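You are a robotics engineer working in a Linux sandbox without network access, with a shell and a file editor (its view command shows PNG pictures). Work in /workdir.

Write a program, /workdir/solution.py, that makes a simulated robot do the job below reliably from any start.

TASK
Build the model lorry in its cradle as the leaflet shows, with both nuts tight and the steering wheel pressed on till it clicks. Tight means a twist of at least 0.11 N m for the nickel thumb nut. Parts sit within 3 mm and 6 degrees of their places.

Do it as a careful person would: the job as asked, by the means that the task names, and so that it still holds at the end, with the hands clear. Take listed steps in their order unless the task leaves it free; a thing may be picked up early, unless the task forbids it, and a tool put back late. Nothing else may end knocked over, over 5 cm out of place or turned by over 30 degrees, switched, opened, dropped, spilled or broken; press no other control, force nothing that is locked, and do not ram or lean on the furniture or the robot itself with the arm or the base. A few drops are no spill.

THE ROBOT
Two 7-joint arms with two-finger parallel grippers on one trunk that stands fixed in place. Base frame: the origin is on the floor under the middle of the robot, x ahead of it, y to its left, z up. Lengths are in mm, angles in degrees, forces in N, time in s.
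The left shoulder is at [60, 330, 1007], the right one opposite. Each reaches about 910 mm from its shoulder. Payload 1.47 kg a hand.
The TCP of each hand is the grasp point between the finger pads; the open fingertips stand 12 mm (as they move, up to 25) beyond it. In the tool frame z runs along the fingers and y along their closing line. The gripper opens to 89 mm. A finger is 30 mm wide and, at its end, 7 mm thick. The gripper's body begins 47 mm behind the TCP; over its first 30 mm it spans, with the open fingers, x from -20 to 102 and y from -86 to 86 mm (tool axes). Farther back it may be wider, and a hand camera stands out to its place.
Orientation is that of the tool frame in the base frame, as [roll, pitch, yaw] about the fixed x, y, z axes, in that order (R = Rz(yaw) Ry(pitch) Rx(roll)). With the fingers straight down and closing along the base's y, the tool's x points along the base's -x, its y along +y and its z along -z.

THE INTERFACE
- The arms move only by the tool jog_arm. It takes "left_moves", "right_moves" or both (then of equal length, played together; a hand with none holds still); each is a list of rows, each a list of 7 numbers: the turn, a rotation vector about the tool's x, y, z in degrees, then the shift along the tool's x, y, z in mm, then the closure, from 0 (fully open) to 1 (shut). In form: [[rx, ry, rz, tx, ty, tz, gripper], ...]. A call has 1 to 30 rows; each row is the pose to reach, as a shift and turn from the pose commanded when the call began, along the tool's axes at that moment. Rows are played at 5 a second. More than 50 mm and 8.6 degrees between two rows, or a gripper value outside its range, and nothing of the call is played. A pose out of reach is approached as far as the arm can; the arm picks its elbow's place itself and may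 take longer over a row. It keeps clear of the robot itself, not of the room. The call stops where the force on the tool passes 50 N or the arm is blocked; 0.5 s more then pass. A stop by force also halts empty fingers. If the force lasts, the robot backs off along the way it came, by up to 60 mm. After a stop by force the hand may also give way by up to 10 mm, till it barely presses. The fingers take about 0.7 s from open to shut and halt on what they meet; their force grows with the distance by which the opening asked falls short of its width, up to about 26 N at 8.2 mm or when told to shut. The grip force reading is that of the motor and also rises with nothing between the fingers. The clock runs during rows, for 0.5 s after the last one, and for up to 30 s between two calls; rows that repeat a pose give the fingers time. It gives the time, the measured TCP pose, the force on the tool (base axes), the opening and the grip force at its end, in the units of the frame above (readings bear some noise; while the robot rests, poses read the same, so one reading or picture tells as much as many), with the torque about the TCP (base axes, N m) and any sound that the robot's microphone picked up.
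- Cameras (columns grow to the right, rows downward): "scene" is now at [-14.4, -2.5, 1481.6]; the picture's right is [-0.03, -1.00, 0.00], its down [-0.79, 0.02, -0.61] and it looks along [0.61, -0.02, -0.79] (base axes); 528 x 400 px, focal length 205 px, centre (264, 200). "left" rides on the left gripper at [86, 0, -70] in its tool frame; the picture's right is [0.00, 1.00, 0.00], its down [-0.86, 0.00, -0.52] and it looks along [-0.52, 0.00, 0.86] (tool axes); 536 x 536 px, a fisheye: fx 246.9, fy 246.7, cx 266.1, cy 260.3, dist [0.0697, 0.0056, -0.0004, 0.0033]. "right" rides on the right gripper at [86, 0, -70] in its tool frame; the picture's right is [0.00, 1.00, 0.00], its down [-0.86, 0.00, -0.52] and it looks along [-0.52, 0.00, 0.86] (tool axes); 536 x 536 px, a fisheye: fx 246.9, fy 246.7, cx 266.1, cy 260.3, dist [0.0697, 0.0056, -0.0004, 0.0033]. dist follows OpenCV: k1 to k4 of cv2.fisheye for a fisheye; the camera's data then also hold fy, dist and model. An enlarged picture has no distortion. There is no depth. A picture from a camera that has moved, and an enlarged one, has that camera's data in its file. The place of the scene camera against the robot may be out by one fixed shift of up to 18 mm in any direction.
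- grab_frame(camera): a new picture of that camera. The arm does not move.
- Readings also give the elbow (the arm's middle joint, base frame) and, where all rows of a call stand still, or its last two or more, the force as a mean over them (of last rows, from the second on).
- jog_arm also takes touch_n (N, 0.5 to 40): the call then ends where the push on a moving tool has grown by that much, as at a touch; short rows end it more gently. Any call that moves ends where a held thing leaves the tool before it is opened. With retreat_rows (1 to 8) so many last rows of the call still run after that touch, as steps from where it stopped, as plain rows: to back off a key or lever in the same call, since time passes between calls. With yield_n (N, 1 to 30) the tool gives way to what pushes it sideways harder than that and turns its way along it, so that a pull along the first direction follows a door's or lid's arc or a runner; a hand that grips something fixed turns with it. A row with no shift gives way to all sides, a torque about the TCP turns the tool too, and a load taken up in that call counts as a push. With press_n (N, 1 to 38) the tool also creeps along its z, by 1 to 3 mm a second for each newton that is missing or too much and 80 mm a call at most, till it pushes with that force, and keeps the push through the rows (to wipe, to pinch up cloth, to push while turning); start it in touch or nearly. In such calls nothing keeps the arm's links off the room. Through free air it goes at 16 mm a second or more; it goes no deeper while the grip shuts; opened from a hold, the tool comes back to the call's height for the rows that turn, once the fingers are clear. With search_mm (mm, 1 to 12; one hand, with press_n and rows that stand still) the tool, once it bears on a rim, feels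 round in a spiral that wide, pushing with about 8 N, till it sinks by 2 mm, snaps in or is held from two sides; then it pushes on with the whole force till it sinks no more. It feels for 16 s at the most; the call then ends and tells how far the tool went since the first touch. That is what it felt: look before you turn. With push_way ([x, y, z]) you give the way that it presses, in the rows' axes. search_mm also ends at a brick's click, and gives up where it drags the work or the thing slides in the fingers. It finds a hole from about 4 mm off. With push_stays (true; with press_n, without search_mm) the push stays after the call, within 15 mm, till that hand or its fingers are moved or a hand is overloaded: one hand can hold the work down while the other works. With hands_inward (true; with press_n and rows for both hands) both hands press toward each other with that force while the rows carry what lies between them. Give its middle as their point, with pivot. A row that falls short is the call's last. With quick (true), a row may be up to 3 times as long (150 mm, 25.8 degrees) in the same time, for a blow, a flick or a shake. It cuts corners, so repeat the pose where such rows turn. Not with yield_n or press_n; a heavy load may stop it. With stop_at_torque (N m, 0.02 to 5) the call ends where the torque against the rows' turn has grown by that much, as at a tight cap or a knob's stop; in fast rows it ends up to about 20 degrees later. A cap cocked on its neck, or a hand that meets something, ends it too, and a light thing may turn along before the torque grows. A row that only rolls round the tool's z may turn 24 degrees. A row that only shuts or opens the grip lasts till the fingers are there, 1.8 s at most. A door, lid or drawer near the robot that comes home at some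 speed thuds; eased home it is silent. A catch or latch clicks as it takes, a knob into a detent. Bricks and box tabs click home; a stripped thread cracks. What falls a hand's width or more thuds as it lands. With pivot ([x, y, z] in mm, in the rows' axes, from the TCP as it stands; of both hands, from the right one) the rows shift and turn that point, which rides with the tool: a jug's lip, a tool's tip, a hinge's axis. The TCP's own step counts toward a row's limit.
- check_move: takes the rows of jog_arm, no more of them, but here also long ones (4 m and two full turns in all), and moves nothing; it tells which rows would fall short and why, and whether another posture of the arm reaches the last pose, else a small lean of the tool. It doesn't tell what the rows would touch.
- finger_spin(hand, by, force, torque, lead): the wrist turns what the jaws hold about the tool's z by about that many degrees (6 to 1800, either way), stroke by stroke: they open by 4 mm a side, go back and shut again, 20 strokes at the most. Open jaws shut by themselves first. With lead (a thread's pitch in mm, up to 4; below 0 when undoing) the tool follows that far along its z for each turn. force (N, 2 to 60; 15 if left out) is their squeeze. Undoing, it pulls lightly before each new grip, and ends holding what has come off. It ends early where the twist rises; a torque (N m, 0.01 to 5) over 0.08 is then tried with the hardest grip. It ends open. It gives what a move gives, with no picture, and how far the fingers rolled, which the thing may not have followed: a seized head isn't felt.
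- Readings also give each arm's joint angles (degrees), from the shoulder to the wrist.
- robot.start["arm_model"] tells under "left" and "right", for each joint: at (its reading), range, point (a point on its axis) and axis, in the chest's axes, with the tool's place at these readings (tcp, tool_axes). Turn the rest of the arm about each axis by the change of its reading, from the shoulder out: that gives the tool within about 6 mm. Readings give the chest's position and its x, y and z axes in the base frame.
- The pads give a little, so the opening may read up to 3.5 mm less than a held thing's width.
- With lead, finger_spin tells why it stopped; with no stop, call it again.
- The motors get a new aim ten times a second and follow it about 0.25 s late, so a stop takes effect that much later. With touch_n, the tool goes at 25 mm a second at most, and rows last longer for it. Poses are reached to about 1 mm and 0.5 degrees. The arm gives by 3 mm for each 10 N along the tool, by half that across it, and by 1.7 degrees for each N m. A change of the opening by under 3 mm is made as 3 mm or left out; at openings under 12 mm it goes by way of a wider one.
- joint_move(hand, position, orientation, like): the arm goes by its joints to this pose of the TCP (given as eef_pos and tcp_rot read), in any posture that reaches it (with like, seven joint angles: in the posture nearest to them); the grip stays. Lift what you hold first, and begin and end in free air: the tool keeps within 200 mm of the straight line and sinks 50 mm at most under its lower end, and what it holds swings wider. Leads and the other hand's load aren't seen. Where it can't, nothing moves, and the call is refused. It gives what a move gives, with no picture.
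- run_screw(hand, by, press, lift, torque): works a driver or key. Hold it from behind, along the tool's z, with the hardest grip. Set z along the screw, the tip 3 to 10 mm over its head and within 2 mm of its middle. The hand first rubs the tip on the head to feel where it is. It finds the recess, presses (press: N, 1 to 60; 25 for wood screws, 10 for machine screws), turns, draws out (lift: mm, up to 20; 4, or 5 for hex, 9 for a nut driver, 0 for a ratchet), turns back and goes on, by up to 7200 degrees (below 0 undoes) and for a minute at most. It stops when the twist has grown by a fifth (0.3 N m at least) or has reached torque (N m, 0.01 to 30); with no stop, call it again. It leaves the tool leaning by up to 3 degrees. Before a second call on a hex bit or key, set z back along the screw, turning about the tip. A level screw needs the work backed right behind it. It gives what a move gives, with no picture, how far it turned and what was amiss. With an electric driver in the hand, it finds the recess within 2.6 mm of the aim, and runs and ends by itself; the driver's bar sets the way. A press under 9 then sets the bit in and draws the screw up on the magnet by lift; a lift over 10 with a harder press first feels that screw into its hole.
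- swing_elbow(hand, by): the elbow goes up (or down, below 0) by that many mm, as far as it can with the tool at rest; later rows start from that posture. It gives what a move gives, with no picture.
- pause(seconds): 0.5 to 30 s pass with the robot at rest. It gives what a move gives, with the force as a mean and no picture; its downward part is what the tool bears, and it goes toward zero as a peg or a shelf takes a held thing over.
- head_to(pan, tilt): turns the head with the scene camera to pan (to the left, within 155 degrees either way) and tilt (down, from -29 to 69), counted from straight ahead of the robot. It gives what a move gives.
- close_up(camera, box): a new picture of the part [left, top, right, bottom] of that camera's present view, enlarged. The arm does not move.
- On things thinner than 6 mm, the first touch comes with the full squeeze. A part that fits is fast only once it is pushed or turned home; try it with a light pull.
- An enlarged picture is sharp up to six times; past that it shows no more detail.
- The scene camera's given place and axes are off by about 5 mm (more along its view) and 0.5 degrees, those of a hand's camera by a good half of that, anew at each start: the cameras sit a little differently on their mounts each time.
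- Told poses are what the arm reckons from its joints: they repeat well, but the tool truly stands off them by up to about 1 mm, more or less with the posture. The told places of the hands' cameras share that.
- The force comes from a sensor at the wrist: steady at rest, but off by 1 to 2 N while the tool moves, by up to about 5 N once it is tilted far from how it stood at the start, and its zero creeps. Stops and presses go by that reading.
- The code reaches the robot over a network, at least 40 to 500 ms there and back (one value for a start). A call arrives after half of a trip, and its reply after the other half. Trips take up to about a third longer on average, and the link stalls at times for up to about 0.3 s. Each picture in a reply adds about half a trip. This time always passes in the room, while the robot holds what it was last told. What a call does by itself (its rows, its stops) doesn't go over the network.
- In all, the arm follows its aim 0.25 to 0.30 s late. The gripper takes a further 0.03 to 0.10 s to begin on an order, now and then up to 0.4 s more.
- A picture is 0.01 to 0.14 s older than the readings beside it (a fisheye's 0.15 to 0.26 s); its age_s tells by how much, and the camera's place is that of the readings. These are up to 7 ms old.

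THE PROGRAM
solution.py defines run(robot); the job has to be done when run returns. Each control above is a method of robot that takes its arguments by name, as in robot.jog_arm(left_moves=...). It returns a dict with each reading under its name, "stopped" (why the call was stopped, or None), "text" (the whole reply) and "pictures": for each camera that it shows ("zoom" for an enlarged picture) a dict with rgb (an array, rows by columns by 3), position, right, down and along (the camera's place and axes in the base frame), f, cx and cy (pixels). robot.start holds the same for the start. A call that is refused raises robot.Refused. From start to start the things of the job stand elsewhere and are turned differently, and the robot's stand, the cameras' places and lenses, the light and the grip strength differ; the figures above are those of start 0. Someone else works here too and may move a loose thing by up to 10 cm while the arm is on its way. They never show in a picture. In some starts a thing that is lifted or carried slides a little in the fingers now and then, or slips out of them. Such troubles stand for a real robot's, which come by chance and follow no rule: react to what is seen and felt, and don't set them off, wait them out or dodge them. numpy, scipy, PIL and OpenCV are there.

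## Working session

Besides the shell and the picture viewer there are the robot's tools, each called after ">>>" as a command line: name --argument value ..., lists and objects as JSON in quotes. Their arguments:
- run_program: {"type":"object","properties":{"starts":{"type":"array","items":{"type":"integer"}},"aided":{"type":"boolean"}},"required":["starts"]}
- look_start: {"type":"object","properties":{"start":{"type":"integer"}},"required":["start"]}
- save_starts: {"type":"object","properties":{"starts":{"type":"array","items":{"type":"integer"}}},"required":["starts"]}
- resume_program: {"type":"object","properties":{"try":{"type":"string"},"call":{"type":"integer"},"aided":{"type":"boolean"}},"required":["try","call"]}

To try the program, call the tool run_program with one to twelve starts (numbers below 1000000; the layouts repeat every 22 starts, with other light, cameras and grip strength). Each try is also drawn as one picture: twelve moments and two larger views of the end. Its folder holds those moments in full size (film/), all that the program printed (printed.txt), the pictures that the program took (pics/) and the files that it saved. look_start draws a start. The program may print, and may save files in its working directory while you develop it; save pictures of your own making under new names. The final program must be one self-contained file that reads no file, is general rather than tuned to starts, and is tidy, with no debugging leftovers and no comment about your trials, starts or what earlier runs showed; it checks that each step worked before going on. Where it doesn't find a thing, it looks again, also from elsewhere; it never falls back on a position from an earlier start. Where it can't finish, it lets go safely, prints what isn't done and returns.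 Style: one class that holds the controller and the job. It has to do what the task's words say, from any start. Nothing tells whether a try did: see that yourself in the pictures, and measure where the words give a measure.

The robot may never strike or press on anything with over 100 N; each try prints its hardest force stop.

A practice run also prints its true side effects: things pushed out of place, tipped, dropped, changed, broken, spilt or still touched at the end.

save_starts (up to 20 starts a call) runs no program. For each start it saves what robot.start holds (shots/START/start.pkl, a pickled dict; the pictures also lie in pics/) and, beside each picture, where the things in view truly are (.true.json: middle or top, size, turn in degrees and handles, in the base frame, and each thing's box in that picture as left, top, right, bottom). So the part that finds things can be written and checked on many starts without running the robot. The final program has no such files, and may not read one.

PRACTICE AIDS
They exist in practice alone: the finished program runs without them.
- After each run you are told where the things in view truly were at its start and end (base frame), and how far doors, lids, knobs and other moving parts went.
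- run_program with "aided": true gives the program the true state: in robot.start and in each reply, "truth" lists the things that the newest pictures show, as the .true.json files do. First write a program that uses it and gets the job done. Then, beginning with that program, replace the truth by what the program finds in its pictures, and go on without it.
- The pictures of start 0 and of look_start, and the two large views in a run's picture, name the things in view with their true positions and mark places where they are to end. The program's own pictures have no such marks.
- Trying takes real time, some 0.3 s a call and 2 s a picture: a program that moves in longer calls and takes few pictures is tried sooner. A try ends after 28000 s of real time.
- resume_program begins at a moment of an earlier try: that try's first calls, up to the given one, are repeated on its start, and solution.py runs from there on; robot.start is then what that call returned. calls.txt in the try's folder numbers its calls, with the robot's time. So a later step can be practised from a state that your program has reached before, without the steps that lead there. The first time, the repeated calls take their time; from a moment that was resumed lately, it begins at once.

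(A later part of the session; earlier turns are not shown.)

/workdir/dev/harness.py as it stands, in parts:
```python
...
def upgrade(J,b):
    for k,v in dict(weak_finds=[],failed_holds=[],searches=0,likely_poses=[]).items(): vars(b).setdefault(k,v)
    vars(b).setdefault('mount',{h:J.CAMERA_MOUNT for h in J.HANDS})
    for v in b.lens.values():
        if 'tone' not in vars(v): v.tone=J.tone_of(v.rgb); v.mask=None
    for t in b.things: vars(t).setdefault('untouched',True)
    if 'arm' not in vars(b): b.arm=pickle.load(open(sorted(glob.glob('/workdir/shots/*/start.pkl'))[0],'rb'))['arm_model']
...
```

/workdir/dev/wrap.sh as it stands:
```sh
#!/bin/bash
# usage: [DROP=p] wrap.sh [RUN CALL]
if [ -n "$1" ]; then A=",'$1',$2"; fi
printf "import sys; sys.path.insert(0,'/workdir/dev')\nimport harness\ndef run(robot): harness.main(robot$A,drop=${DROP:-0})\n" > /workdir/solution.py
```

```bash
cd /workdir; cat src/5_class.py
```

```text
def view_of(picture, usual_tone=None):
    T = flat(*picture["position"])
    T[:3, :3] = Rotation.from_matrix(np.array([picture[name] for name in ("right", "down", "along")]).T).as_matrix()
    return SimpleNamespace(rgb=picture["rgb"], pose=T, fx=picture["f"], fy=picture.get("fy", picture["f"]),
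                           cx=picture["cx"], cy=picture["cy"], dist=picture.get("dist"), screens=[], mask=None,
                           tone=tone_of(picture["rgb"], usual_tone))


# ---------------------------------------------------------------- the controller and the job

SURE, SEEN = 0.58, 0.47  # the least scores of a close fit: to need no further look, and to count at all
CERTAIN, LIKELY = 0.5, 0.34  # the same for a thing that may lie any way up
SLIDES = ((0.03, [(0, 0, 7, 0, 0, 0)], 0.25),  # how much better a slide must fit, how far it is sought, and its play
          (0.12, [(9, 0, 9, 0, 14, 0), (3, 0, 3, 0, 6, 0)], 2))
FIRM_TWIST, TEST_TWIST = 0.24, 0.15  # N m: the most that a nut is turned with, and what it must then resist


class Setback(Exception):
    """Something did not go as it should; the text says what."""


TROUBLES = (Setback, ValueError, IndexError, cv2.error)  # the last three come of pictures that nothing can be fitted to


class LorryBuilder:
    """Drives the two arms, keeps a list of the kit's things and works through the leaflet."""

    def __init__(self, robot):
        self.robot = robot
        self.readings = dict(robot.start)
        self.arm = robot.start["arm_model"]
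        self.shoulder = {hand: np.add(robot.start["chest position"], self.arm[hand]["point"][0]) for hand in HANDS}
        self.lens = {hand: view_of(robot.start["pictures"][hand]) for hand in HANDS}
        self.offset = {hand: np.zeros(3) for hand in HANDS}  # from the told TCP to the one that the camera's data give
        self.mount = {hand: CAMERA_MOUNT for hand in HANDS}  # where the camera's data have it on the hand
        self.mount_error = {hand: np.eye(4) for hand in HANDS}  # from there to where it really is
        self.opening = {hand: FULL_OPENING for hand in HANDS}
        self.busy_hand = None  # the one hand that is over the work; the other one is parked
        self.held = None
        self.cradle = None
        self.things = []
        self.others = np.zeros((0, 3))  # points round whatever else stands on the table
        self.free_top = np.zeros((0, 3))
        self.last_seen = None  # where a thing went missing
        self.likely_poses = []  # where it may have come to rest
        self.failed_holds = []
        self.weak_finds = []
        self.searches = 0
        self.vain_searches = 0  # in a row

    # ------------------------------------------------------------ talking to the robot

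    def call(self, name, **arguments):
        try:
            reply = getattr(self.robot, name)(**arguments)
        except self.robot.Refused as refusal:
            raise Setback("%s was refused (%s)" % (name, refusal))
        self.readings.update({"heard": "", **reply})
        return reply

    def tool(self, hand):
        T = flat(*self.readings[hand + "_eef_pos"] + self.offset[hand])
        T[:3, :3] = Rotation.from_euler("xyz", self.readings[hand + "_tcp_rot"], degrees=True).as_matrix()
        return T

    def width(self, hand):
        return self.readings[hand + "_gripper_width"]

    def joints(self, hand):
        return self.readings[hand + "_joint angles"]

    def take_posture(self, hand, angles):
        """Go by the joints to where the robot's model of its arm has the tool at these angles."""
        arm = self.arm[hand]
        T = flat(*self.readings["chest position"])
        for angle, at, point, axis in zip(angles, arm["at"], np.array(arm["point"]), np.array(arm["axis"])):
            T = T @ pose(point, (angle - at) * axis) @ flat(*-point)
        turn = Rotation.from_matrix(T[:3, :3] @ np.transpose(arm["tool_axes"]))
        self.call("joint_move", hand=hand, position=moved(T, arm["tcp"]).tolist(),
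                  orientation=turn.as_euler("xyz", degrees=True).tolist(), like=[float(angle) for angle in angles])
        self.mind_grip(hand)

    def play(self, hand, poses, opening=None, **options):
        """Go through the poses, in the arm's steps of 1 mm and half a degree; tells whether it got to the last."""
        if opening is not None:
            self.opening[hand] = opening
        closure = float(np.clip(1 - self.opening[hand] / FULL_OPENING, 0, 1))
        for first in range(0, len(poses), 30):
            now = self.tool(hand)
            steps = [(np.round(2 * turn_of(T @ inverse(now))) / 2, np.round(T[:3, 3] - now[:3, 3]))
                     for T in poses[first:first + 30]]
            rows = [[*np.ravel(step @ now[:3, :3]).tolist(), closure] for step in steps]
            reply = self.call("jog_arm", **{hand + "_moves": rows}, **options)
            self.mind_grip(hand)
            if reply["stopped"] or any("out of reach" in key for key in reply):
                return False
        return True

    def mind_grip(self, hand):
        """If the held thing has left its place in the fingers, open them so that they take nothing along."""
        if self.held is None:
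            return
        if self.width(hand) > max(self.held.width - 4, 0.5) and "left the tool" not in (self.readings["stopped"] or ""):
            return
        thing, self.held = self.held, None
        thing.pose = self.tool(hand) @ inverse(thing.grip)
        self.set_jaws(hand, opening_for(thing.width + 2))
        self.forget(thing)
        raise Setback("the %s slipped out of the fingers" % thing.kind.name)

    def follow(self, hand, stations, opening=None, step=45.0, **options):
        """Go from station to station in straight lines."""
        stations = [self.tool(hand), *stations]
        poses = [T for start, end in zip(stations, stations[1:]) for T in between(start, end, step)]
        return self.play(hand, poses + poses[-1:], opening, **options)

    def set_jaws(self, hand, opening):
        self.play(hand, [self.tool(hand)] * 2, opening)

    def picture(self, hand, point=None, size=None):
        """A picture by the hand's camera: all of it, or `size` mm across round a point."""
        if point is None:
            picture = self.call("grab_frame", camera=hand)["pictures"][hand]
        else:
            lens = SimpleNamespace(**{**vars(self.lens[hand]), "pose": self.tool(hand) @ CAMERA_MOUNT})
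            half = np.arctan2(size / 2, np.linalg.norm(point - lens.pose[:3, 3])) * lens.fx
            middle = np.clip(project(lens, [point])[0], half + 45, np.array(lens.rgb.shape[1::-1]) - half - 45)
            corners = [int(round(value)) for value in (*(middle - half), *(middle + half))]
            picture = self.call("close_up", camera=hand, box=corners)["pictures"]["zoom"]
        view = view_of(picture, self.lens[hand].tone)
        self.lens[hand].tone = view.tone
        view.tool = view.pose @ inverse(self.mount[hand])
        self.offset[hand] = view.tool[:3, 3] - self.readings[hand + "_eef_pos"]
        view.pose = view.pose @ self.mount_error[hand]
        view.screens = [(hand_screen(self.width(hand)), view.tool)]
        return view

    # ------------------------------------------------------------ moving about

    @property
    def level(self):
        return self.cradle.pose[2, 3]

    def bearing(self, hand, point):
        return heading(point - self.shoulder[hand])

    def things_but(self, *without):
        return [thing for thing in self.things if not any(thing is other for other in without)]

    def cloud(self, *without):
        """Points on all known things but these."""
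        return np.vstack([moved(thing.pose, thing.kind.shape.cloud) for thing in self.things_but(*without)])

    def surroundings(self, thing):
        """Points on all that stands on the table but this thing."""
        return np.vstack([self.cloud(thing), self.others])

    def within_reach(self, hand, tool):
        """The pose, drawn towards or pushed away from the shoulder as far as the arm needs."""
        outward = direction(self.bearing(hand, tool[:3, 3]))
        while stretch_of(self.shoulder[hand], tool) > 642 and (tool[:3, 3] - self.shoulder[hand]) @ outward > 300:
            tool = flat(*-3 * outward) @ tool
        while (tool[:3, 3] - 247 * tool[:3, 2] - self.shoulder[hand]) @ outward < 212:
            tool = flat(*3 * outward) @ tool
        return tool

    def sweep(self, hand, start, end):
        """Poses from start to end that keep the wrist away from the end of its roll, and bent while it turns."""
        first, last = angles_of(start), angles_of(end)
        roll = self.bearing(hand, start[:3, 3]) - SENSE[hand] * self.joints(hand)[6]
        first[0] = roll + wrap(first[0] - roll)
        last[0] = self.bearing(hand, end[:3, 3]) + wrap(last[0] - self.bearing(hand, end[:3, 3]))
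        count = int(max(gap_between(start, end)[0] / 42, np.linalg.norm(last - first) / 7.5)) + 2
        yaws, leans, sides = np.linspace(first, last, count).T
        most = np.maximum(*(abs(lean) - 2 * abs(yaws - yaw) for yaw, lean, _ in (first, last))).clip(25)
        return list(map(tool_pose, np.linspace(start[:3, 3], end[:3, 3], count), yaws, leans.clip(-most, most), sides))

    def bulk(self, hand, opening):
        """The boxes of the hand and of what it holds."""
        if self.held is None:
            return hand_boxes(*sorted((self.width(hand), opening)))
        corners = moved(inverse(self.held.grip), self.held.kind.shape.corners)
        (x0, y0, z0), (x1, y1, z1) = corners.min(0), corners.max(0)
        return np.vstack([hand_boxes(self.width(hand), self.width(hand)), (x0, x1, 0, max(-y0, y1), z0, z1)])

    def away(self, hand, tool):
        """The way to get clear of tall things: up, and for a hand that is far out, back."""
        outward = (tool[:3, 3] - self.shoulder[hand]) * (1, 1, 0)
        far = np.clip((np.linalg.norm(outward) - 350) / 200, 0, 1)
        return (1 - 0.6 * far) * UP - far * outward / np.linalg.norm(outward)

    def raised_clear(self, hand, tool, opening=None):
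        """The pose, raised and drawn back till the hand and its load are clear of all things."""
        boxes = self.bulk(hand, self.opening[hand] if opening is None else opening)
        cloud = self.cloud(self.held)
        for _ in range(100):
            reached = self.within_reach(hand, tool)
            if clearance(reached, boxes, cloud) < 13 or lowest_of(reached, boxes) < self.level + 5:
                tool = flat(z=4) @ tool
            elif clearance(reached, boxes, self.others) < 8:
                tool = flat(*6 * self.away(hand, tool)) @ tool
            else:
                break
        return reached

    def travel(self, hand, goal, opening=None):
        """Bring the hand to a pose, starting again from a plain posture if a joint runs out of way."""
        if self.busy_hand not in (None, hand):
            self.park(self.busy_hand)
        self.busy_hand = hand
        if self.flipped(hand):
            self.unwind(hand)
        arrived = self.cross(hand, goal, opening)
        if not self.readings["stopped"] and (not arrived or self.flipped(hand) or abs(self.joints(hand)[0]) > 160):
            self.unwind(hand)
            arrived = self.cross(hand, goal, opening)
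        if not arrived:
            raise Setback("the %s arm was stopped on its way" % hand)

    def raised_over(self, hand, way, boxes):
        """The poses of a way, raised over the things. With a load, they rise only as they near what is high."""
        cloud = thinned(self.cloud(self.held), np.full(3, 1e4))
        needs, numbers = np.full(len(way), min(way[0][2, 3], way[-1][2, 3])), np.arange(len(way))
        ramps = (0 if self.held is None else 20) * (abs(numbers - numbers[:, None]) - 1).clip(0)
        while True:
            heights = (needs - ramps).max(axis=1)
            raised = [self.within_reach(hand, flat(z=max(height - T[2, 3], 0)) @ T) for height, T in zip(heights, way)]
            low = [clearance(T, boxes, cloud) < 12 or lowest_of(T, boxes) < self.level + 12 for T in raised]
            if not any(low):
                return raised
            needs[low] = heights[low] + 6

    def cross(self, hand, goal, opening=None):
        """Go up, over the things and round whatever is tall, and down to the goal; tells whether it got there."""
        boxes = self.bulk(hand, self.opening[hand] if opening is None else opening)
        way = self.sweep(hand, self.tool(hand), goal)
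        raised = self.raised_over(hand, way, boxes)
        pulls, aways = np.zeros(len(raised)), [self.away(hand, T) for T in raised]
        for i in range(1, len(raised) - 1):
            while clearance(flat(*pulls[i] * aways[i]) @ raised[i], boxes, self.others) < 15 and pulls[i] < 250:
                pulls[i] += 10
        pulls[1:-1] = np.maximum(pulls[1:-1], np.maximum(pulls[2:], pulls[:-2]) - 15)
        stations = [self.within_reach(hand, flat(*pull * away) @ T) for pull, away, T in zip(pulls, aways, raised)]
        straight_up = [flat(z=min(raised[0][2, 3] - way[0][2, 3], 45)) @ way[0]]
        stations += [flat(z=min(raised[-1][2, 3] - goal[2, 3], 45)) @ goal, goal]
        pace = 45 if self.held is None else 15  # a load goes slowly, lest it roll far if it falls
        return self.follow(hand, straight_up, step=pace) and self.follow(hand, stations, opening, pace)

    def park(self, hand):
        bearing = 20 if hand == "left" else -60
        place = self.shoulder[hand] + 300 * direction(bearing)
        self.travel(hand, tool_pose((*place[:2], self.level + 360), bearing))
        self.busy_hand = None

    def winding(self, hand):
        """How far the shoulder joint is from facing the hand."""
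        return self.joints(hand)[0] - SENSE[hand] * self.bearing(hand, self.tool(hand)[:3, 3])

    def flipped(self, hand):
        """Whether the wrist has gone over backwards, where it has little way."""
        return abs(self.joints(hand)[4]) > 90 and self.joints(hand)[5] < -30

    def unwind(self, hand):
        """Get clear of the table and take a plain posture, with the upper arm upright and all else facing the hand."""
        facing = np.clip(SENSE[hand] * self.bearing(hand, self.tool(hand)[:3, 3]), -60, 45)
        bearing, own_side = SENSE[hand] * facing, -SENSE[hand] * LEFT
        home = tool_pose((*(self.shoulder[hand] + 455 * direction(bearing))[:2], self.level + 330), bearing)
        for escape in (self.away(hand, self.tool(hand)), own_side + UP, AHEAD + UP / 2, own_side + AHEAD, UP, UP):
            if self.flipped(hand):
                tool = flat(z=40) @ self.tool(hand)
                self.follow(hand, [tool, self.within_reach(hand, flat(z=max(self.level + 260 - tool[2, 3], 0)) @ tool)])
                for twist, roll in (self.joints(hand)[4::2], (0, 0)):
                    self.take_posture(hand, (facing, -38, 0, 145, twist, 0, roll))
            if self.cross(hand, self.raised_clear(hand, home)) and not self.flipped(hand):
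                self.call("swing_elbow", hand=hand, by=400)
                LOG('unwinding', np.round(self.joints(hand)))
                return self.take_posture(hand, (facing, -5, 0, 106, 0, 79, 0))
            self.follow(hand, [flat(*25 * escape) @ self.tool(hand)], touch_n=4)
        raise Setback("the %s arm is stuck" % hand)
```

```bash
cd /workdir; sed -i 's/searches=0,likely_poses=\[\])/searches=0,likely_poses=[],vain_searches=0)/' dev/harness.py; grep -n vain dev/harness.py; dev/wrap.sh; cat solution.py; python3 dev/sum.py 069 | head -80
```

```text
68:    for k,v in dict(weak_finds=[],failed_holds=[],searches=0,likely_poses=[],vain_searches=0).items(): vars(b).setdefault(k,v)
import sys; sys.path.insert(0,'/workdir/dev')
import harness
def run(robot): harness.main(robot,drop=0)
069_start310 608 calls | 137 low lorry  chassis 0.42; 142 low lorry  chassis 0.42; 165 low refit  nut 0.00; 165 SETBACK the nut is not where it was; 191 REACH row 1'}; 206 low lorry  nut 0.42; 254 low placed nut 0.41; 258 low placed nut 0.38; 262 low placed nut 0.41; 267 low refit  nut 0.41; 350 low placed nut 0.41; 354 low placed nut 0.38; 358 low placed nut 0.42; 558 press 16 [1.44 0.6 0.91]; 604 low lorry  roof 0.43 | FINISHED []
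069_start311 591 calls | 87 REACH row 1'}; 156 SLIP load bed; 157 SETBACK the load bed slipped out of the fingers; 183 slid load bed 2.13; 453 SLIP bonnet; 454 SETBACK the bonnet slipped out of the fingers; 542 press 16 [ 1.2 -0.05 1.39]; 576 slid roof 1.22 | FINISHED []
069_start312 642 calls | 549 low refit  steering wheel 0.06; 549 SETBACK the steering wheel is not where it was; 638 low lorry  roof 0.44 | FINISHED []
069_start313 556 calls | 67 low refit  wheel set 0.22; 67 SETBACK the wheel set is not where it was; 479 REACH row 1'} | FINISHED []
069_start314 1239 calls | 100 SLIP wheel set; 101 SETBACK the wheel set slipped out of the fingers; 195 SETBACK no wheel set was found; 347 SETBACK no wheel set was found; 486 SETBACK no wheel set was found; 609 SETBACK no wheel set was found; 756 SETBACK no wheel set was found; 878 SETBACK no wheel set was found; 1007 SETBACK no wheel set was found; 1129 SETBACK no wheel set was found; 1239 SETBACK no wheel set was found | 
069_start315 575 calls | 89 low refit  wheel set 0.03; 89 SETBACK the wheel set is not where it was; 109 REACH row 1'}; 550 cab sides 3 left -0.4 | FINISHED []
069_start5006 589 calls | 118 REACH row 1'}; 157 low lorry  chassis 0.40; 191 low lorry  nut 0.43; 252 low refit  nut 0.35; 457 seat sides 3 left 1.2 | FINISHED []
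069_start5008 591 calls | 74 SLIP wheel set; 75 SETBACK the wheel set slipped out of the fingers; 157 SLIP chassis; 158 SETBACK the chassis slipped out of the fingers; 193 slid chassis 1.57; 193 slid chassis 1.36; 543 press 16 [ 0.42 -0.45 1.18]; 580 slid roof 1.08 | FINISHED []
```

>>> run_program --starts '[314,320,321,322,323,324,325,326,327,328]' --aided true

```text
start 314: the program ran to its end; ended at 1622 s after 831 calls; force stops 0; side effects: none; picture: runs/070_start314/film.png
truly, at the start (base frame, mm): wheel set middle [490.0, 214.0, 759.0], turned 95.0 degrees; wheel set middle [577.0, 287.0, 759.0], turned -13.0 degrees; wheel set middle [502.0, 43.0, 759.0], turned -49.0 degrees; lorry chassis middle [703.0, 88.0, 768.0], turned -56.0 degrees; brass radiator middle [594.0, 176.0, 757.0], turned -72.0 degrees; teal bonnet middle [540.0, -169.0, 755.0], turned -50.0 degrees; red seat middle [665.0, 282.0, 753.0], turned 41.0 degrees; cream cab middle [734.0, 245.0, 769.0], turned 155.0 degrees; teal cab roof middle [827.0, 262.0, 747.0], turned -23.0 degrees; load bed middle [532.0, -324.0, 753.0], turned -138.0 degrees; side board middle [631.0, -206.0, 758.0], turned -96.0 degrees; side board middle [667.0, -209.0, 758.0], turned -96.0 degrees; end board middle [703.0, -213.0, 758.0], turned -96.0 degrees; end board middle [739.0, -217.0, 758.0], turned -96.0 degrees; steering wheel middle [718.0, -98.0, 744.0], turned 37.0 degrees; nickel thumb nut middle [809.0, -69.0, 745.0], turned -119.0 degrees
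truly, at the end (base frame, mm): wheel set middle [633.0, -30.0, 769.0], turned 90.0 degrees; wheel set middle [633.0, 64.0, 769.0], turned -90.0 degrees; wheel set middle [632.0, -73.0, 769.0], turned -90.0 degrees; lorry chassis middle [633.0, -4.0, 789.0], turned -90.0 degrees; brass radiator middle [634.0, 91.0, 802.0], turned -90.0 degrees; teal bonnet middle [634.0, 66.0, 800.0], turned -90.0 degrees; red seat middle [634.0, 15.0, 798.0], turned -90.0 degrees; cream cab middle [634.0, 26.0, 808.0], turned 90.0 degrees; teal cab roof middle [633.0, 26.0, 838.0], turned -90.0 degrees; load bed middle [633.0, -52.0, 798.0], turned -90.0 degrees; side board middle [659.0, -51.0, 809.0], turned 90.0 degrees; side board middle [607.0, -53.0, 809.0], turned 90.0 degrees; end board middle [633.0, 0.0, 809.0], turned 0.0 degrees; end board middle [634.0, -104.0, 809.0], turned -180.0 degrees; steering wheel middle [633.0, 34.0, 812.0], turned 157.0 degrees; nickel thumb nut middle [633.0, -78.0, 800.0], turned -147.0 degrees
Setback: the wheel set slipped out of the fingers.
Setback: the nut slipped out of the fingers.
Setback: the nut slipped out of the fingers.
Setback: the roof slipped out of the fingers.
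The lorry is built.
TRUTH 16 things: all within 2.6 mm

start 320: the program ran to its end; ended at 1150 s after 596 calls; force stops 0; side effects: none; picture: runs/070_start320/film.png
truly, at the start (base frame, mm): wheel set middle [360.0, 33.0, 759.0], turned -158.0 degrees; wheel set middle [495.0, 72.0, 759.0], turned -42.0 degrees; wheel set middle [433.0, 89.0, 759.0], turned -130.0 degrees; lorry chassis middle [486.0, -80.0, 767.0], turned -45.0 degrees; brass radiator middle [584.0, -79.0, 757.0], turned -67.0 degrees; teal bonnet middle [726.0, 56.0, 755.0], turned 63.0 degrees; red seat middle [606.0, 179.0, 753.0], turned 33.0 degrees; cream cab middle [578.0, 333.0, 769.0], turned 102.0 degrees; teal cab roof middle [542.0, 218.0, 747.0], turned -131.0 degrees; load bed middle [734.0, -256.0, 753.0], turned -71.0 degrees; side board middle [782.0, -149.0, 758.0], turned -47.0 degrees; side board middle [808.0, -124.0, 758.0], turned -47.0 degrees; end board middle [835.0, -99.0, 758.0], turned -47.0 degrees; end board middle [861.0, -75.0, 758.0], turned -47.0 degrees; steering wheel middle [676.0, 140.0, 744.0], turned -20.0 degrees; nickel thumb nut middle [641.0, -133.0, 745.0], turned 142.0 degrees
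truly, at the end (base frame, mm): wheel set middle [647.0, -35.0, 769.0], turned -45.0 degrees; wheel set middle [677.0, -66.0, 769.0], turned -45.0 degrees; wheel set middle [580.0, 31.0, 769.0], turned -45.0 degrees; lorry chassis middle [629.0, -17.0, 789.0], turned -45.0 degrees; brass radiator middle [562.0, 50.0, 802.0], turned 135.0 degrees; teal bonnet middle [579.0, 32.0, 800.0], turned 135.0 degrees; red seat middle [615.0, -4.0, 798.0], turned -45.0 degrees; cream cab middle [607.0, 4.0, 808.0], turned -46.0 degrees; teal cab roof middle [608.0, 4.0, 838.0], turned 134.0 degrees; load bed middle [662.0, -51.0, 798.0], turned -44.0 degrees; side board middle [680.0, -32.0, 809.0], turned -44.0 degrees; side board middle [644.0, -70.0, 809.0], turned -44.0 degrees; end board middle [625.0, -15.0, 809.0], turned -134.0 degrees; end board middle [700.0, -87.0, 809.0], turned -134.0 degrees; steering wheel middle [602.0, 10.0, 812.0], turned 74.0 degrees; nickel thumb nut middle [681.0, -70.0, 800.0], turned 141.0 degrees
The lorry is built.
TRUTH 16 things: all within 2.6 mm

start 321: the program ran to its end; ended at 1388 s after 685 calls; force stops 0; side effects: none; picture: runs/070_start321/film.png
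truly, at the start (base frame, mm): wheel set middle [488.0, -102.0, 759.0], turned 1.0 degrees; wheel set middle [272.0, -120.0, 759.0], turned -88.0 degrees; wheel set middle [529.0, -337.0, 759.0], turned -165.0 degrees; lorry chassis middle [288.0, -378.0, 767.0], turned 68.0 degrees; brass radiator middle [430.0, -187.0, 757.0], turned -33.0 degrees; teal bonnet middle [363.0, -88.0, 755.0], turned -106.0 degrees; red seat middle [488.0, -191.0, 753.0], turned -30.0 degrees; cream cab middle [622.0, -71.0, 769.0], turned -8.0 degrees; teal cab roof middle [305.0, -198.0, 747.0], turned 41.0 degrees; load bed middle [343.0, -564.0, 753.0], turned 77.0 degrees; side board middle [434.0, -574.0, 758.0], turned -93.0 degrees; side board middle [470.0, -576.0, 758.0], turned -93.0 degrees; end board middle [506.0, -579.0, 758.0], turned -93.0 degrees; end board middle [542.0, -581.0, 758.0], turned -93.0 degrees; steering wheel middle [553.0, -212.0, 744.0], turned -7.0 degrees; nickel thumb nut middle [597.0, -589.0, 745.0], turned -18.0 degrees
truly, at the end (base frame, mm): wheel set middle [432.0, -287.0, 769.0], turned 90.0 degrees; wheel set middle [432.0, -381.0, 769.0], turned -90.0 degrees; wheel set middle [432.0, -424.0, 769.0], turned -90.0 degrees; lorry chassis middle [433.0, -355.0, 789.0], turned -90.0 degrees; brass radiator middle [433.0, -260.0, 802.0], turned -90.0 degrees; teal bonnet middle [433.0, -285.0, 800.0], turned 90.0 degrees; red seat middle [433.0, -336.0, 798.0], turned -91.0 degrees; cream cab middle [433.0, -325.0, 808.0], turned -90.0 degrees; teal cab roof middle [434.0, -325.0, 838.0], turned -90.0 degrees; load bed middle [432.0, -403.0, 798.0], turned -90.0 degrees; side board middle [406.0, -403.0, 809.0], turned -90.0 degrees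; side board middle [458.0, -403.0, 809.0], turned -90.0 degrees; end board middle [433.0, -351.0, 809.0], turned 0.0 degrees; end board middle [432.0, -455.0, 809.0], turned 180.0 degrees; steering wheel middle [433.0, -317.0, 812.0], turned -68.0 degrees; nickel thumb nut middle [433.0, -377.0, 800.0], turned -21.0 degrees
Setback: the roof slipped out of the fingers.
The lorry is built.
TRUTH 16 things: all within 2.6 mm

start 322: the program ran to its end; ended at 1334 s after 642 calls; force stops 0; side effects: none; picture: runs/070_start322/film.png
truly, at the start (base frame, mm): wheel set middle [309.0, -120.0, 759.0], turned -96.0 degrees; wheel set middle [439.0, -184.0, 759.0], turned 119.0 degrees; wheel set middle [270.0, -208.0, 759.0], turned -83.0 degrees; lorry chassis middle [320.0, -363.0, 767.0], turned -87.0 degrees; brass radiator middle [595.0, -185.0, 757.0], turned 94.0 degrees; teal bonnet middle [534.0, -266.0, 755.0], turned 153.0 degrees; red seat middle [363.0, -194.0, 753.0], turned 54.0 degrees; cream cab middle [392.0, -71.0, 769.0], turned 7.0 degrees; teal cab roof middle [533.0, -373.0, 747.0], turned -42.0 degrees; load bed middle [345.0, -618.0, 753.0], turned 103.0 degrees; side board middle [451.0, -572.0, 758.0], turned -69.0 degrees; side board middle [485.0, -559.0, 758.0], turned -69.0 degrees; end board middle [518.0, -546.0, 758.0], turned -69.0 degrees; end board middle [552.0, -533.0, 758.0], turned -69.0 degrees; steering wheel middle [562.0, -59.0, 744.0], turned -176.0 degrees; nickel thumb nut middle [333.0, -500.0, 745.0], turned 101.0 degrees
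truly, at the end (base frame, mm): wheel set middle [433.0, -287.0, 769.0], turned -90.0 degrees; wheel set middle [433.0, -381.0, 769.0], turned 89.0 degrees; wheel set middle [432.0, -424.0, 769.0], turned -91.0 degrees; lorry chassis middle [433.0, -354.0, 789.0], turned -90.0 degrees; brass radiator middle [434.0, -259.0, 802.0], turned 90.0 degrees; teal bonnet middle [434.0, -284.0, 800.0], turned -90.0 degrees; red seat middle [434.0, -335.0, 798.0], turned -91.0 degrees; cream cab middle [434.0, -325.0, 808.0], turned 89.0 degrees; teal cab roof middle [434.0, -325.0, 838.0], turned 89.0 degrees; load bed middle [433.0, -402.0, 798.0], turned -90.0 degrees; side board middle [407.0, -402.0, 809.0], turned -90.0 degrees; side board middle [459.0, -402.0, 809.0], turned -90.0 degrees; end board middle [434.0, -350.0, 809.0], turned 0.0 degrees; end board middle [433.0, -455.0, 809.0], turned 0.0 degrees; steering wheel middle [434.0, -316.0, 812.0], turned 3.0 degrees; nickel thumb nut middle [433.0, -376.0, 800.0], turned -108.0 degrees
Setback: the wheel set slipped out of the fingers.
Setback: the bonnet slipped out of the fingers.
The lorry is built.
TRUTH 16 things: all within 2.6 mm

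start 323: the program ran to its end; ended at 1338 s after 693 calls; force stops 0; side effects: none; picture: runs/070_start323/film.png
truly, at the start (base frame, mm): wheel set middle [360.0, 145.0, 759.0], turned -16.0 degrees; wheel set middle [291.0, 273.0, 759.0], turned 95.0 degrees; wheel set middle [370.0, -102.0, 759.0], turned 22.0 degrees; lorry chassis middle [280.0, 3.0, 767.0], turned -83.0 degrees; brass radiator middle [528.0, 190.0, 757.0], turned -17.0 degrees; teal bonnet middle [456.0, 267.0, 755.0], turned 176.0 degrees; red seat middle [531.0, 251.0, 753.0], turned 162.0 degrees; cream cab middle [479.0, 171.0, 769.0], turned -174.0 degrees; teal cab roof middle [544.0, -72.0, 747.0], turned 5.0 degrees; load bed middle [318.0, -227.0, 753.0], turned 15.0 degrees; side board middle [416.0, -225.0, 758.0], turned -88.0 degrees; side board middle [452.0, -224.0, 758.0], turned -88.0 degrees; end board middle [488.0, -222.0, 758.0], turned -88.0 degrees; end board middle [524.0, -221.0, 758.0], turned -88.0 degrees; steering wheel middle [566.0, 96.0, 744.0], turned -61.0 degrees; nickel thumb nut middle [614.0, -277.0, 745.0], turned 58.0 degrees
truly, at the end (base frame, mm): wheel set middle [433.0, 62.0, 769.0], turned -90.0 degrees; wheel set middle [432.0, -32.0, 769.0], turned 90.0 degrees; wheel set middle [432.0, -75.0, 769.0], turned 90.0 degrees; lorry chassis middle [433.0, -7.0, 789.0], turned -90.0 degrees; brass radiator middle [434.0, 88.0, 802.0], turned 90.0 degrees; teal bonnet middle [434.0, 64.0, 800.0], turned -90.0 degrees; red seat middle [433.0, 12.0, 798.0], turned -90.0 degrees; cream cab middle [434.0, 22.0, 808.0], turned -90.0 degrees; teal cab roof middle [434.0, 22.0, 838.0], turned 90.0 degrees; load bed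 middle [433.0, -55.0, 798.0], turned 90.0 degrees; side board middle [407.0, -55.0, 809.0], turned -90.0 degrees; side board middle [459.0, -55.0, 809.0], turned 91.0 degrees; end board middle [434.0, -106.0, 809.0], turned 180.0 degrees; end board middle [433.0, -2.0, 809.0], turned 0.0 degrees; steering wheel middle [433.0, 31.0, 812.0], turned 148.0 degrees; nickel thumb nut middle [433.0, -81.0, 800.0], turned -68.0 degrees
Setback: the bonnet slipped out of the fingers.
Setback: the cab slipped out of the fingers.
The lorry is built.
TRUTH 16 things: all within 2.6 mm

start 324: the program ran to its end; ended at 1528 s after 705 calls; force stops 0; side effects: none; picture: runs/070_start324/film.png
truly, at the start (base frame, mm): wheel set middle [342.0, 120.0, 759.0], turned -104.0 degrees; wheel set middle [341.0, 265.0, 759.0], turned 133.0 degrees; wheel set middle [567.0, 290.0, 759.0], turned 1.0 degrees; lorry chassis middle [563.0, -43.0, 767.0], turned -47.0 degrees; brass radiator middle [415.0, 18.0, 757.0], turned -122.0 degrees; teal bonnet middle [666.0, 184.0, 755.0], turned 168.0 degrees; red seat middle [442.0, 131.0, 753.0], turned 121.0 degrees; cream cab middle [541.0, 434.0, 769.0], turned -118.0 degrees; teal cab roof middle [413.0, 230.0, 747.0], turned -88.0 degrees; load bed middle [709.0, -196.0, 753.0], turned -38.0 degrees; side board middle [795.0, -101.0, 758.0], turned -17.0 degrees; side board middle [806.0, -66.0, 758.0], turned -17.0 degrees; end board middle [817.0, -32.0, 758.0], turned -17.0 degrees; steering wheel middle [503.0, 230.0, 744.0], turned 77.0 degrees; nickel thumb nut middle [590.0, -196.0, 745.0], turned -156.0 degrees; nickel thumb nut middle [503.0, -62.0, 745.0], turned -166.0 degrees
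truly, at the end (base frame, mm): wheel set middle [641.0, 40.0, 769.0], turned -45.0 degrees; wheel set middle [611.0, 70.0, 769.0], turned 135.0 degrees; wheel set middle [544.0, 136.0, 769.0], turned -45.0 degrees; lorry chassis middle [592.0, 88.0, 789.0], turned -45.0 degrees; brass radiator middle [525.0, 154.0, 802.0], turned -45.0 degrees; teal bonnet middle [543.0, 137.0, 800.0], turned -45.0 degrees; red seat middle [579.0, 101.0, 798.0], turned -45.0 degrees; cream cab middle [571.0, 108.0, 808.0], turned 135.0 degrees; teal cab roof middle [572.0, 108.0, 838.0], turned -45.0 degrees; load bed middle [627.0, 54.0, 798.0], turned -44.0 degrees; side board middle [609.0, 35.0, 809.0], turned -44.0 degrees; side board middle [645.0, 72.0, 809.0], turned -44.0 degrees; end board middle [590.0, 91.0, 809.0], turned 46.0 degrees; end board middle [663.0, 17.0, 809.0], turned 45.0 degrees; steering wheel middle [565.0, 115.0, 812.0], turned 61.0 degrees; nickel thumb nut middle [608.0, 72.0, 800.0], turned -83.0 degrees
Setback: the wheel set is not where it was.
Setback: the end board slipped out of the fingers.
Setback: the bonnet slipped out of the fingers.
Setback: the cab slipped out of the fingers.
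The lorry is built.
TRUTH 16 things: all within 2.6 mm

start 325: the program ran to its end; ended at 1089 s after 594 calls; force stops 0; side effects: none; picture: runs/070_start325/film.png
truly, at the start (base frame, mm): wheel set middle [531.0, 126.0, 759.0], turned 31.0 degrees; wheel set middle [307.0, 15.0, 759.0], turned -149.0 degrees; wheel set middle [348.0, -96.0, 759.0], turned 46.0 degrees; lorry chassis middle [501.0, -163.0, 767.0], turned -77.0 degrees; brass radiator middle [539.0, 189.0, 757.0], turned 47.0 degrees; teal bonnet middle [531.0, 296.0, 755.0], turned -111.0 degrees; red seat middle [469.0, 168.0, 753.0], turned 29.0 degrees; cream cab middle [393.0, 46.0, 769.0], turned -21.0 degrees; teal cab roof middle [715.0, 5.0, 747.0], turned 174.0 degrees; load bed middle [766.0, -400.0, 753.0], turned -110.0 degrees; side board middle [774.0, -203.0, 758.0], turned -40.0 degrees; side board middle [797.0, -175.0, 758.0], turned -40.0 degrees; end board middle [820.0, -147.0, 758.0], turned -40.0 degrees; end board middle [843.0, -120.0, 758.0], turned -40.0 degrees; steering wheel middle [633.0, 105.0, 744.0], turned 72.0 degrees; nickel thumb nut middle [697.0, -325.0, 745.0], turned -148.0 degrees
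truly, at the end (base frame, mm): wheel set middle [611.0, -70.0, 769.0], turned 135.0 degrees; wheel set middle [641.0, -100.0, 769.0], turned 135.0 degrees; wheel set middle [545.0, -3.0, 769.0], turned 135.0 degrees; lorry chassis middle [593.0, -51.0, 789.0], turned -45.0 degrees; brass radiator middle [526.0, 17.0, 802.0], turned 135.0 degrees; teal bonnet middle [544.0, -1.0, 800.0], turned 135.0 degrees; red seat middle [580.0, -38.0, 798.0], turned -45.0 degrees; cream cab middle [572.0, -30.0, 808.0], turned 135.0 degrees; teal cab roof middle [572.0, -30.0, 838.0], turned 135.0 degrees; load bed middle [627.0, -85.0, 798.0], turned -44.0 degrees; side board middle [645.0, -65.0, 809.0], turned -44.0 degrees; side board middle [609.0, -104.0, 809.0], turned -44.0 degrees; end board middle [665.0, -121.0, 809.0], turned 46.0 degrees; end board middle [590.0, -49.0, 809.0], turned -134.0 degrees; steering wheel middle [566.0, -24.0, 812.0], turned 130.0 degrees; nickel thumb nut middle [609.0, -66.0, 800.0], turned 61.0 degrees
The lorry is built.
TRUTH 16 things: all within 2.6 mm

start 326: the program ran to its end; ended at 1286 s after 701 calls; force stops 0; side effects: none; picture: runs/070_start326/film.png
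truly, at the start (base frame, mm): wheel set middle [417.0, -114.0, 759.0], turned -75.0 degrees; wheel set middle [282.0, -48.0, 759.0], turned -95.0 degrees; wheel set middle [276.0, -125.0, 759.0], turned -84.0 degrees; lorry chassis middle [308.0, -352.0, 767.0], turned 133.0 degrees; brass radiator middle [344.0, -176.0, 757.0], turned 5.0 degrees; teal bonnet middle [549.0, -277.0, 755.0], turned -108.0 degrees; red seat middle [302.0, -206.0, 753.0], turned -159.0 degrees; cream cab middle [555.0, -104.0, 769.0], turned -8.0 degrees; teal cab roof middle [439.0, -34.0, 747.0], turned 114.0 degrees; load bed middle [320.0, -552.0, 753.0], turned 17.0 degrees; side board middle [458.0, -524.0, 758.0], turned -91.0 degrees; side board middle [494.0, -524.0, 758.0], turned -91.0 degrees; end board middle [530.0, -525.0, 758.0], turned -91.0 degrees; end board middle [566.0, -525.0, 758.0], turned -91.0 degrees; steering wheel middle [567.0, -408.0, 744.0], turned 100.0 degrees; nickel thumb nut middle [377.0, -653.0, 745.0], turned -174.0 degrees
truly, at the end (base frame, mm): wheel set middle [433.0, -237.0, 769.0], turned -90.0 degrees; wheel set middle [433.0, -331.0, 769.0], turned -90.0 degrees; wheel set middle [433.0, -374.0, 769.0], turned -90.0 degrees; lorry chassis middle [434.0, -305.0, 789.0], turned -90.0 degrees; brass radiator middle [434.0, -211.0, 802.0], turned -91.0 degrees; teal bonnet middle [434.0, -236.0, 800.0], turned 90.0 degrees; red seat middle [434.0, -286.0, 798.0], turned -90.0 degrees; cream cab middle [434.0, -276.0, 808.0], turned -90.0 degrees; teal cab roof middle [434.0, -276.0, 838.0], turned 90.0 degrees; load bed middle [434.0, -353.0, 798.0], turned 90.0 degrees; side board middle [408.0, -353.0, 809.0], turned -90.0 degrees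; side board middle [460.0, -353.0, 809.0], turned 90.0 degrees; end board middle [434.0, -301.0, 809.0], turned -180.0 degrees; end board middle [434.0, -406.0, 809.0], turned 0.0 degrees; steering wheel middle [434.0, -267.0, 812.0], turned -19.0 degrees; nickel thumb nut middle [434.0, -327.0, 800.0], turned 176.0 degrees
Setback: the chassis slipped out of the fingers.
Setback: the end board slipped out of the fingers.
Setback: the side board slipped out of the fingers.
The lorry is built.
TRUTH 16 things: all within 2.6 mm

start 327: the program ran to its end; ended at 1262 s after 682 calls; force stops 0; side effects: none; picture: runs/070_start327/film.png
truly, at the start (base frame, mm): wheel set middle [284.0, 177.0, 759.0], turned -52.0 degrees; wheel set middle [328.0, 116.0, 759.0], turned -42.0 degrees; wheel set middle [432.0, 327.0, 759.0], turned 1.0 degrees; lorry chassis middle [479.0, 45.0, 767.0], turned 134.0 degrees; brass radiator middle [484.0, 163.0, 757.0], turned -148.0 degrees; teal bonnet middle [433.0, 193.0, 755.0], turned 44.0 degrees; red seat middle [474.0, 227.0, 753.0], turned -50.0 degrees; cream cab middle [655.0, 163.0, 769.0], turned -83.0 degrees; teal cab roof middle [581.0, 252.0, 747.0], turned -131.0 degrees; load bed middle [665.0, -201.0, 753.0], turned -78.0 degrees; side board middle [730.0, -69.0, 758.0], turned -66.0 degrees; side board middle [763.0, -54.0, 758.0], turned -66.0 degrees; end board middle [796.0, -40.0, 758.0], turned -66.0 degrees; end board middle [829.0, -25.0, 758.0], turned -66.0 degrees; steering wheel middle [692.0, 112.0, 744.0], turned -104.0 degrees; nickel thumb nut middle [558.0, -113.0, 745.0], turned -155.0 degrees
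truly, at the end (base frame, mm): wheel set middle [610.0, 72.0, 769.0], turned -46.0 degrees; wheel set middle [544.0, 138.0, 769.0], turned -45.0 degrees; wheel set middle [640.0, 41.0, 769.0], turned -46.0 degrees; lorry chassis middle [592.0, 91.0, 789.0], turned -45.0 degrees; brass radiator middle [526.0, 158.0, 802.0], turned 134.0 degrees; teal bonnet middle [543.0, 140.0, 800.0], turned -45.0 degrees; red seat middle [579.0, 104.0, 798.0], turned -45.0 degrees; cream cab middle [571.0, 112.0, 808.0], turned 135.0 degrees; teal cab roof middle [572.0, 112.0, 838.0], turned 135.0 degrees; load bed middle [626.0, 56.0, 798.0], turned 135.0 degrees; side board middle [645.0, 75.0, 809.0], turned -45.0 degrees; side board middle [608.0, 38.0, 809.0], turned -45.0 degrees; end board middle [589.0, 93.0, 809.0], turned -135.0 degrees; end board middle [663.0, 20.0, 809.0], turned -135.0 degrees; steering wheel middle [566.0, 118.0, 812.0], turned -45.0 degrees; nickel thumb nut middle [608.0, 75.0, 800.0], turned -155.0 degrees
Setback: the fingers met something beside the seat.
The lorry is built.
TRUTH 16 things: all within 2.6 mm

start 328: the program ran to its end; ended at 1287 s after 686 calls; force stops 0; side effects: none; picture: runs/070_start328/film.png
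truly, at the start (base frame, mm): wheel set middle [399.0, 263.0, 759.0], turned -141.0 degrees; wheel set middle [467.0, 116.0, 759.0], turned -81.0 degrees; wheel set middle [644.0, -81.0, 759.0], turned 28.0 degrees; lorry chassis middle [392.0, -51.0, 767.0], turned -108.0 degrees; brass radiator middle [589.0, 143.0, 757.0], turned -85.0 degrees; teal bonnet middle [659.0, 128.0, 755.0], turned -167.0 degrees; red seat middle [595.0, 273.0, 753.0], turned 82.0 degrees; cream cab middle [504.0, 228.0, 769.0], turned -135.0 degrees; teal cab roof middle [833.0, 180.0, 747.0], turned -101.0 degrees; load bed middle [392.0, -232.0, 753.0], turned -90.0 degrees; side board middle [527.0, -230.0, 758.0], turned -99.0 degrees; side board middle [563.0, -236.0, 758.0], turned -99.0 degrees; end board middle [598.0, -241.0, 758.0], turned -99.0 degrees; end board middle [634.0, -247.0, 758.0], turned -99.0 degrees; steering wheel middle [566.0, 180.0, 744.0], turned -142.0 degrees; nickel thumb nut middle [629.0, 63.0, 745.0], turned -87.0 degrees
truly, at the end (base frame, mm): wheel set middle [533.0, 62.0, 769.0], turned -90.0 degrees; wheel set middle [533.0, -31.0, 769.0], turned -90.0 degrees; wheel set middle [533.0, -74.0, 769.0], turned 90.0 degrees; lorry chassis middle [533.0, -6.0, 789.0], turned -90.0 degrees; brass radiator middle [533.0, 89.0, 802.0], turned 92.0 degrees; teal bonnet middle [533.0, 64.0, 800.0], turned 90.0 degrees; red seat middle [533.0, 14.0, 798.0], turned -90.0 degrees; cream cab middle [534.0, 25.0, 808.0], turned 90.0 degrees; teal cab roof middle [534.0, 24.0, 838.0], turned -90.0 degrees; load bed middle [533.0, -54.0, 798.0], turned -89.0 degrees; side board middle [507.0, -54.0, 809.0], turned -89.0 degrees; side board middle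 [559.0, -54.0, 809.0], turned -89.0 degrees; end board middle [534.0, -105.0, 809.0], turned 1.0 degrees; end board middle [533.0, -1.0, 809.0], turned -179.0 degrees; steering wheel middle [533.0, 32.0, 812.0], turned 39.0 degrees; nickel thumb nut middle [533.0, -80.0, 800.0], turned -73.0 degrees
The lorry is built.
TRUTH 16 things: all within 2.6 mm
```

```bash
cd /workdir; for r in 060 061 062 063 064 065 066 067 068 069 070; do n=$(ls -d runs/${r}_start* 2>/dev/null | wc -l); s=$(cat runs/${r}_start*/printed.txt 2>/dev/null| grep -c "slipped out"); echo $r $n $s; done; python3 dev/slips.py 070; python3 dev/sum.py 070
```

```text
060 8 30
061 8 44
062 12 8
063 12 7
064 12 48
065 1 1
066 1 0
067 12 9
068 1 0
069 8 5
070 10 15
070_start314  wheel set      w4  call 2 row 6/18 z  74 from  49 moved  43 | dist  27 toolx   -4 y   27 tilt   0
070_start314  nut            w19 call 2 row 9/16 z 106 from  47 moved  35 | dist  54 toolx   24 y   49 tilt  90
070_start314  nut            w19 call 2 row 10/30 z  80 from  55 moved  67 | dist  18 toolx  -11 y  -15 tilt   0
070_start314  roof           w52 call 2 row 17/27 z 115 from  60 moved 161 | dist  28 toolx  -23 y   15 tilt   0
070_start321  roof           w44 call 2 row 9/18 z 107 from  47 moved  76 | dist  22 toolx  -18 y   12 tilt   0
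070_start322  wheel set      w4  call 4 row 8/8 z  60 from  76 moved  47 | dist   1 toolx   -1 y    1 tilt   0
070_start322  bonnet         w32 call 2 row 14/16 z 107 from  54 moved 103 | dist  66 toolx  -59 y   29 tilt 180
070_start323  bonnet         w32 call 2 row 11/19 z 112 from  67 moved 102 | dist  50 toolx  -40 y   30 tilt  90
070_start323  cab            w48 call 2 row 20/21 z 173 from  88 moved 114 | dist 163 toolx    6 y -163 tilt  90
070_start324  end board      w1  call 2 row 16/29 z 158 from  85 moved 153 | dist  63 toolx   36 y  -52 tilt  90
070_start324  bonnet         w32 call 2 row 9/19 z 103 from  64 moved  79 | dist  31 toolx   10 y   29 tilt   0
070_start324  cab            w48 call 2 row 16/30 z 123 from  87 moved 138 | dist  21 toolx    4 y   21 tilt   0
070_start326  chassis        w44 call 2 row 6/23 z  99 from  86 moved  28 | dist  30 toolx  -29 y   -2 tilt  14
070_start326  end board      w1  call 1 row 3/3 z  73 from  50 moved   1 | dist   0 toolx   -0 y   -0 tilt   0
070_start326  side board     w1  call 2 row 4/24 z 129 from  94 moved   7 | dist  16 toolx    5 y   15 tilt  90
070_start314 830 calls | 120 SLIP wheel set; 121 SETBACK the wheel set slipped out of the fingers; 148 REACH row 1'}; 226 SLIP nut; 227 SETBACK the nut slipped out of the fingers; 260 noplan nut; 271 SLIP nut; 272 SETBACK the nut slipped out of the fingers; 287 noplan nut; 349 low placed nut 0.42; 349 noplan nut; 441 low placed nut 0.41; 565 side board sides 6 left 3.3; 601 side board sides 6 left 3.6; 640 side board sides 6 left 2.8; 678 seat sides 3 left 1.1; 757 press 16 [ 1.25 -1.44 1.65]; 791 SLIP roof; 792 SETBACK the roof slipped out of the fingers | FINISHED []
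070_start320 595 calls | 114 REACH row 1'}; 490 radiator sides 3 left 2.3; 513 radiator sides 3 left 1.8; 591 low lorry  roof 0.44 | FINISHED []
070_start321 684 calls | 368 end board sides 6 left 3.1; 404 end board sides 6 left 4.3; 439 end board sides 6 left 4.4; 525 seat sides 3 left 1.2; 645 SLIP roof; 646 SETBACK the roof slipped out of the fingers | FINISHED []
070_start322 641 calls | 97 SLIP wheel set; 98 SETBACK the wheel set slipped out of the fingers; 456 seat sides 4 left 1.2; 469 SLIP bonnet; 470 SETBACK the bonnet slipped out of the fingers; 485 noplan bonnet; 550 low lorry  radiator 0.42; 589 press 16 [ 0.79 -0. 0.39]; 596 REACH row 1'}; 637 low lorry  roof 0.41 | FINISHED []
070_start323 692 calls | 122 wheel set sides 3 left 0.9; 155 wheel set sides 3 left 1.5; 184 chassis sides 3 left 0.1; 284 REACH row 1'}; 488 seat sides 3 left 1.4; 501 SLIP bonnet; 502 SETBACK the bonnet slipped out of the fingers; 542 REACH row 1'}; 556 low lorry  radiator 0.40; 577 radiator sides 3 left 0.8; 618 press 16 [ 1.59 -0.95 2.18]; 621 low lorry  steering wheel 0.44; 632 SLIP cab; 633 SETBACK the cab slipped out of the fingers | FINISHED []
070_start324 704 calls | 72 low refit  wheel set 0.17; 72 SETBACK the wheel set is not where it was; 363 SLIP end board; 364 SETBACK the end board slipped out of the fingers; 387 noplan end board; 529 SLIP bonnet; 530 SETBACK the bonnet slipped out of the fingers; 549 REACH row 1'}; 579 bonnet sides 3 left 1.3; 647 SLIP cab; 648 SETBACK the cab slipped out of the fingers | FINISHED []
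070_start325 593 calls | 269 low placed nut 0.44; 443 seat sides 3 left 1.3; 532 steering wheel sides 4 left -0.3; 544 press 16 [0.81 0.65 0.94] | FINISHED []
070_start326 700 calls | 136 SLIP chassis; 137 SETBACK the chassis slipped out of the fingers; 341 SLIP end board; 342 SETBACK the end board slipped out of the fingers; 439 SLIP side board; 440 SETBACK the side board slipped out of the fingers; 470 noplan side board | FINISHED []
070_start327 681 calls | 162 REACH row 1'}; 190 load bed sides 3 left 1.1; 328 REACH row 1'}; 372 end board sides 6 left 2.5; 401 end board sides 3 left 1.7; 436 end board sides 3 left 1.7; 498 SETBACK the fingers met something beside the seat; 633 SLIP steering wheel | FINISHED []
070_start328 685 calls | 159 wheel set sides 6 left 3.2; 192 wheel set sides 6 left 3.0; 228 wheel set sides 6 left 2.5; 234 REACH row 1'}; 338 low placed nut 0.42; 411 low placed nut 0.44; 545 seat sides 3 left 1.5; 626 steering wheel sides 4 left 0.4; 636 press 16 [ 1.32 -1.5 1.54] | FINISHED []
```

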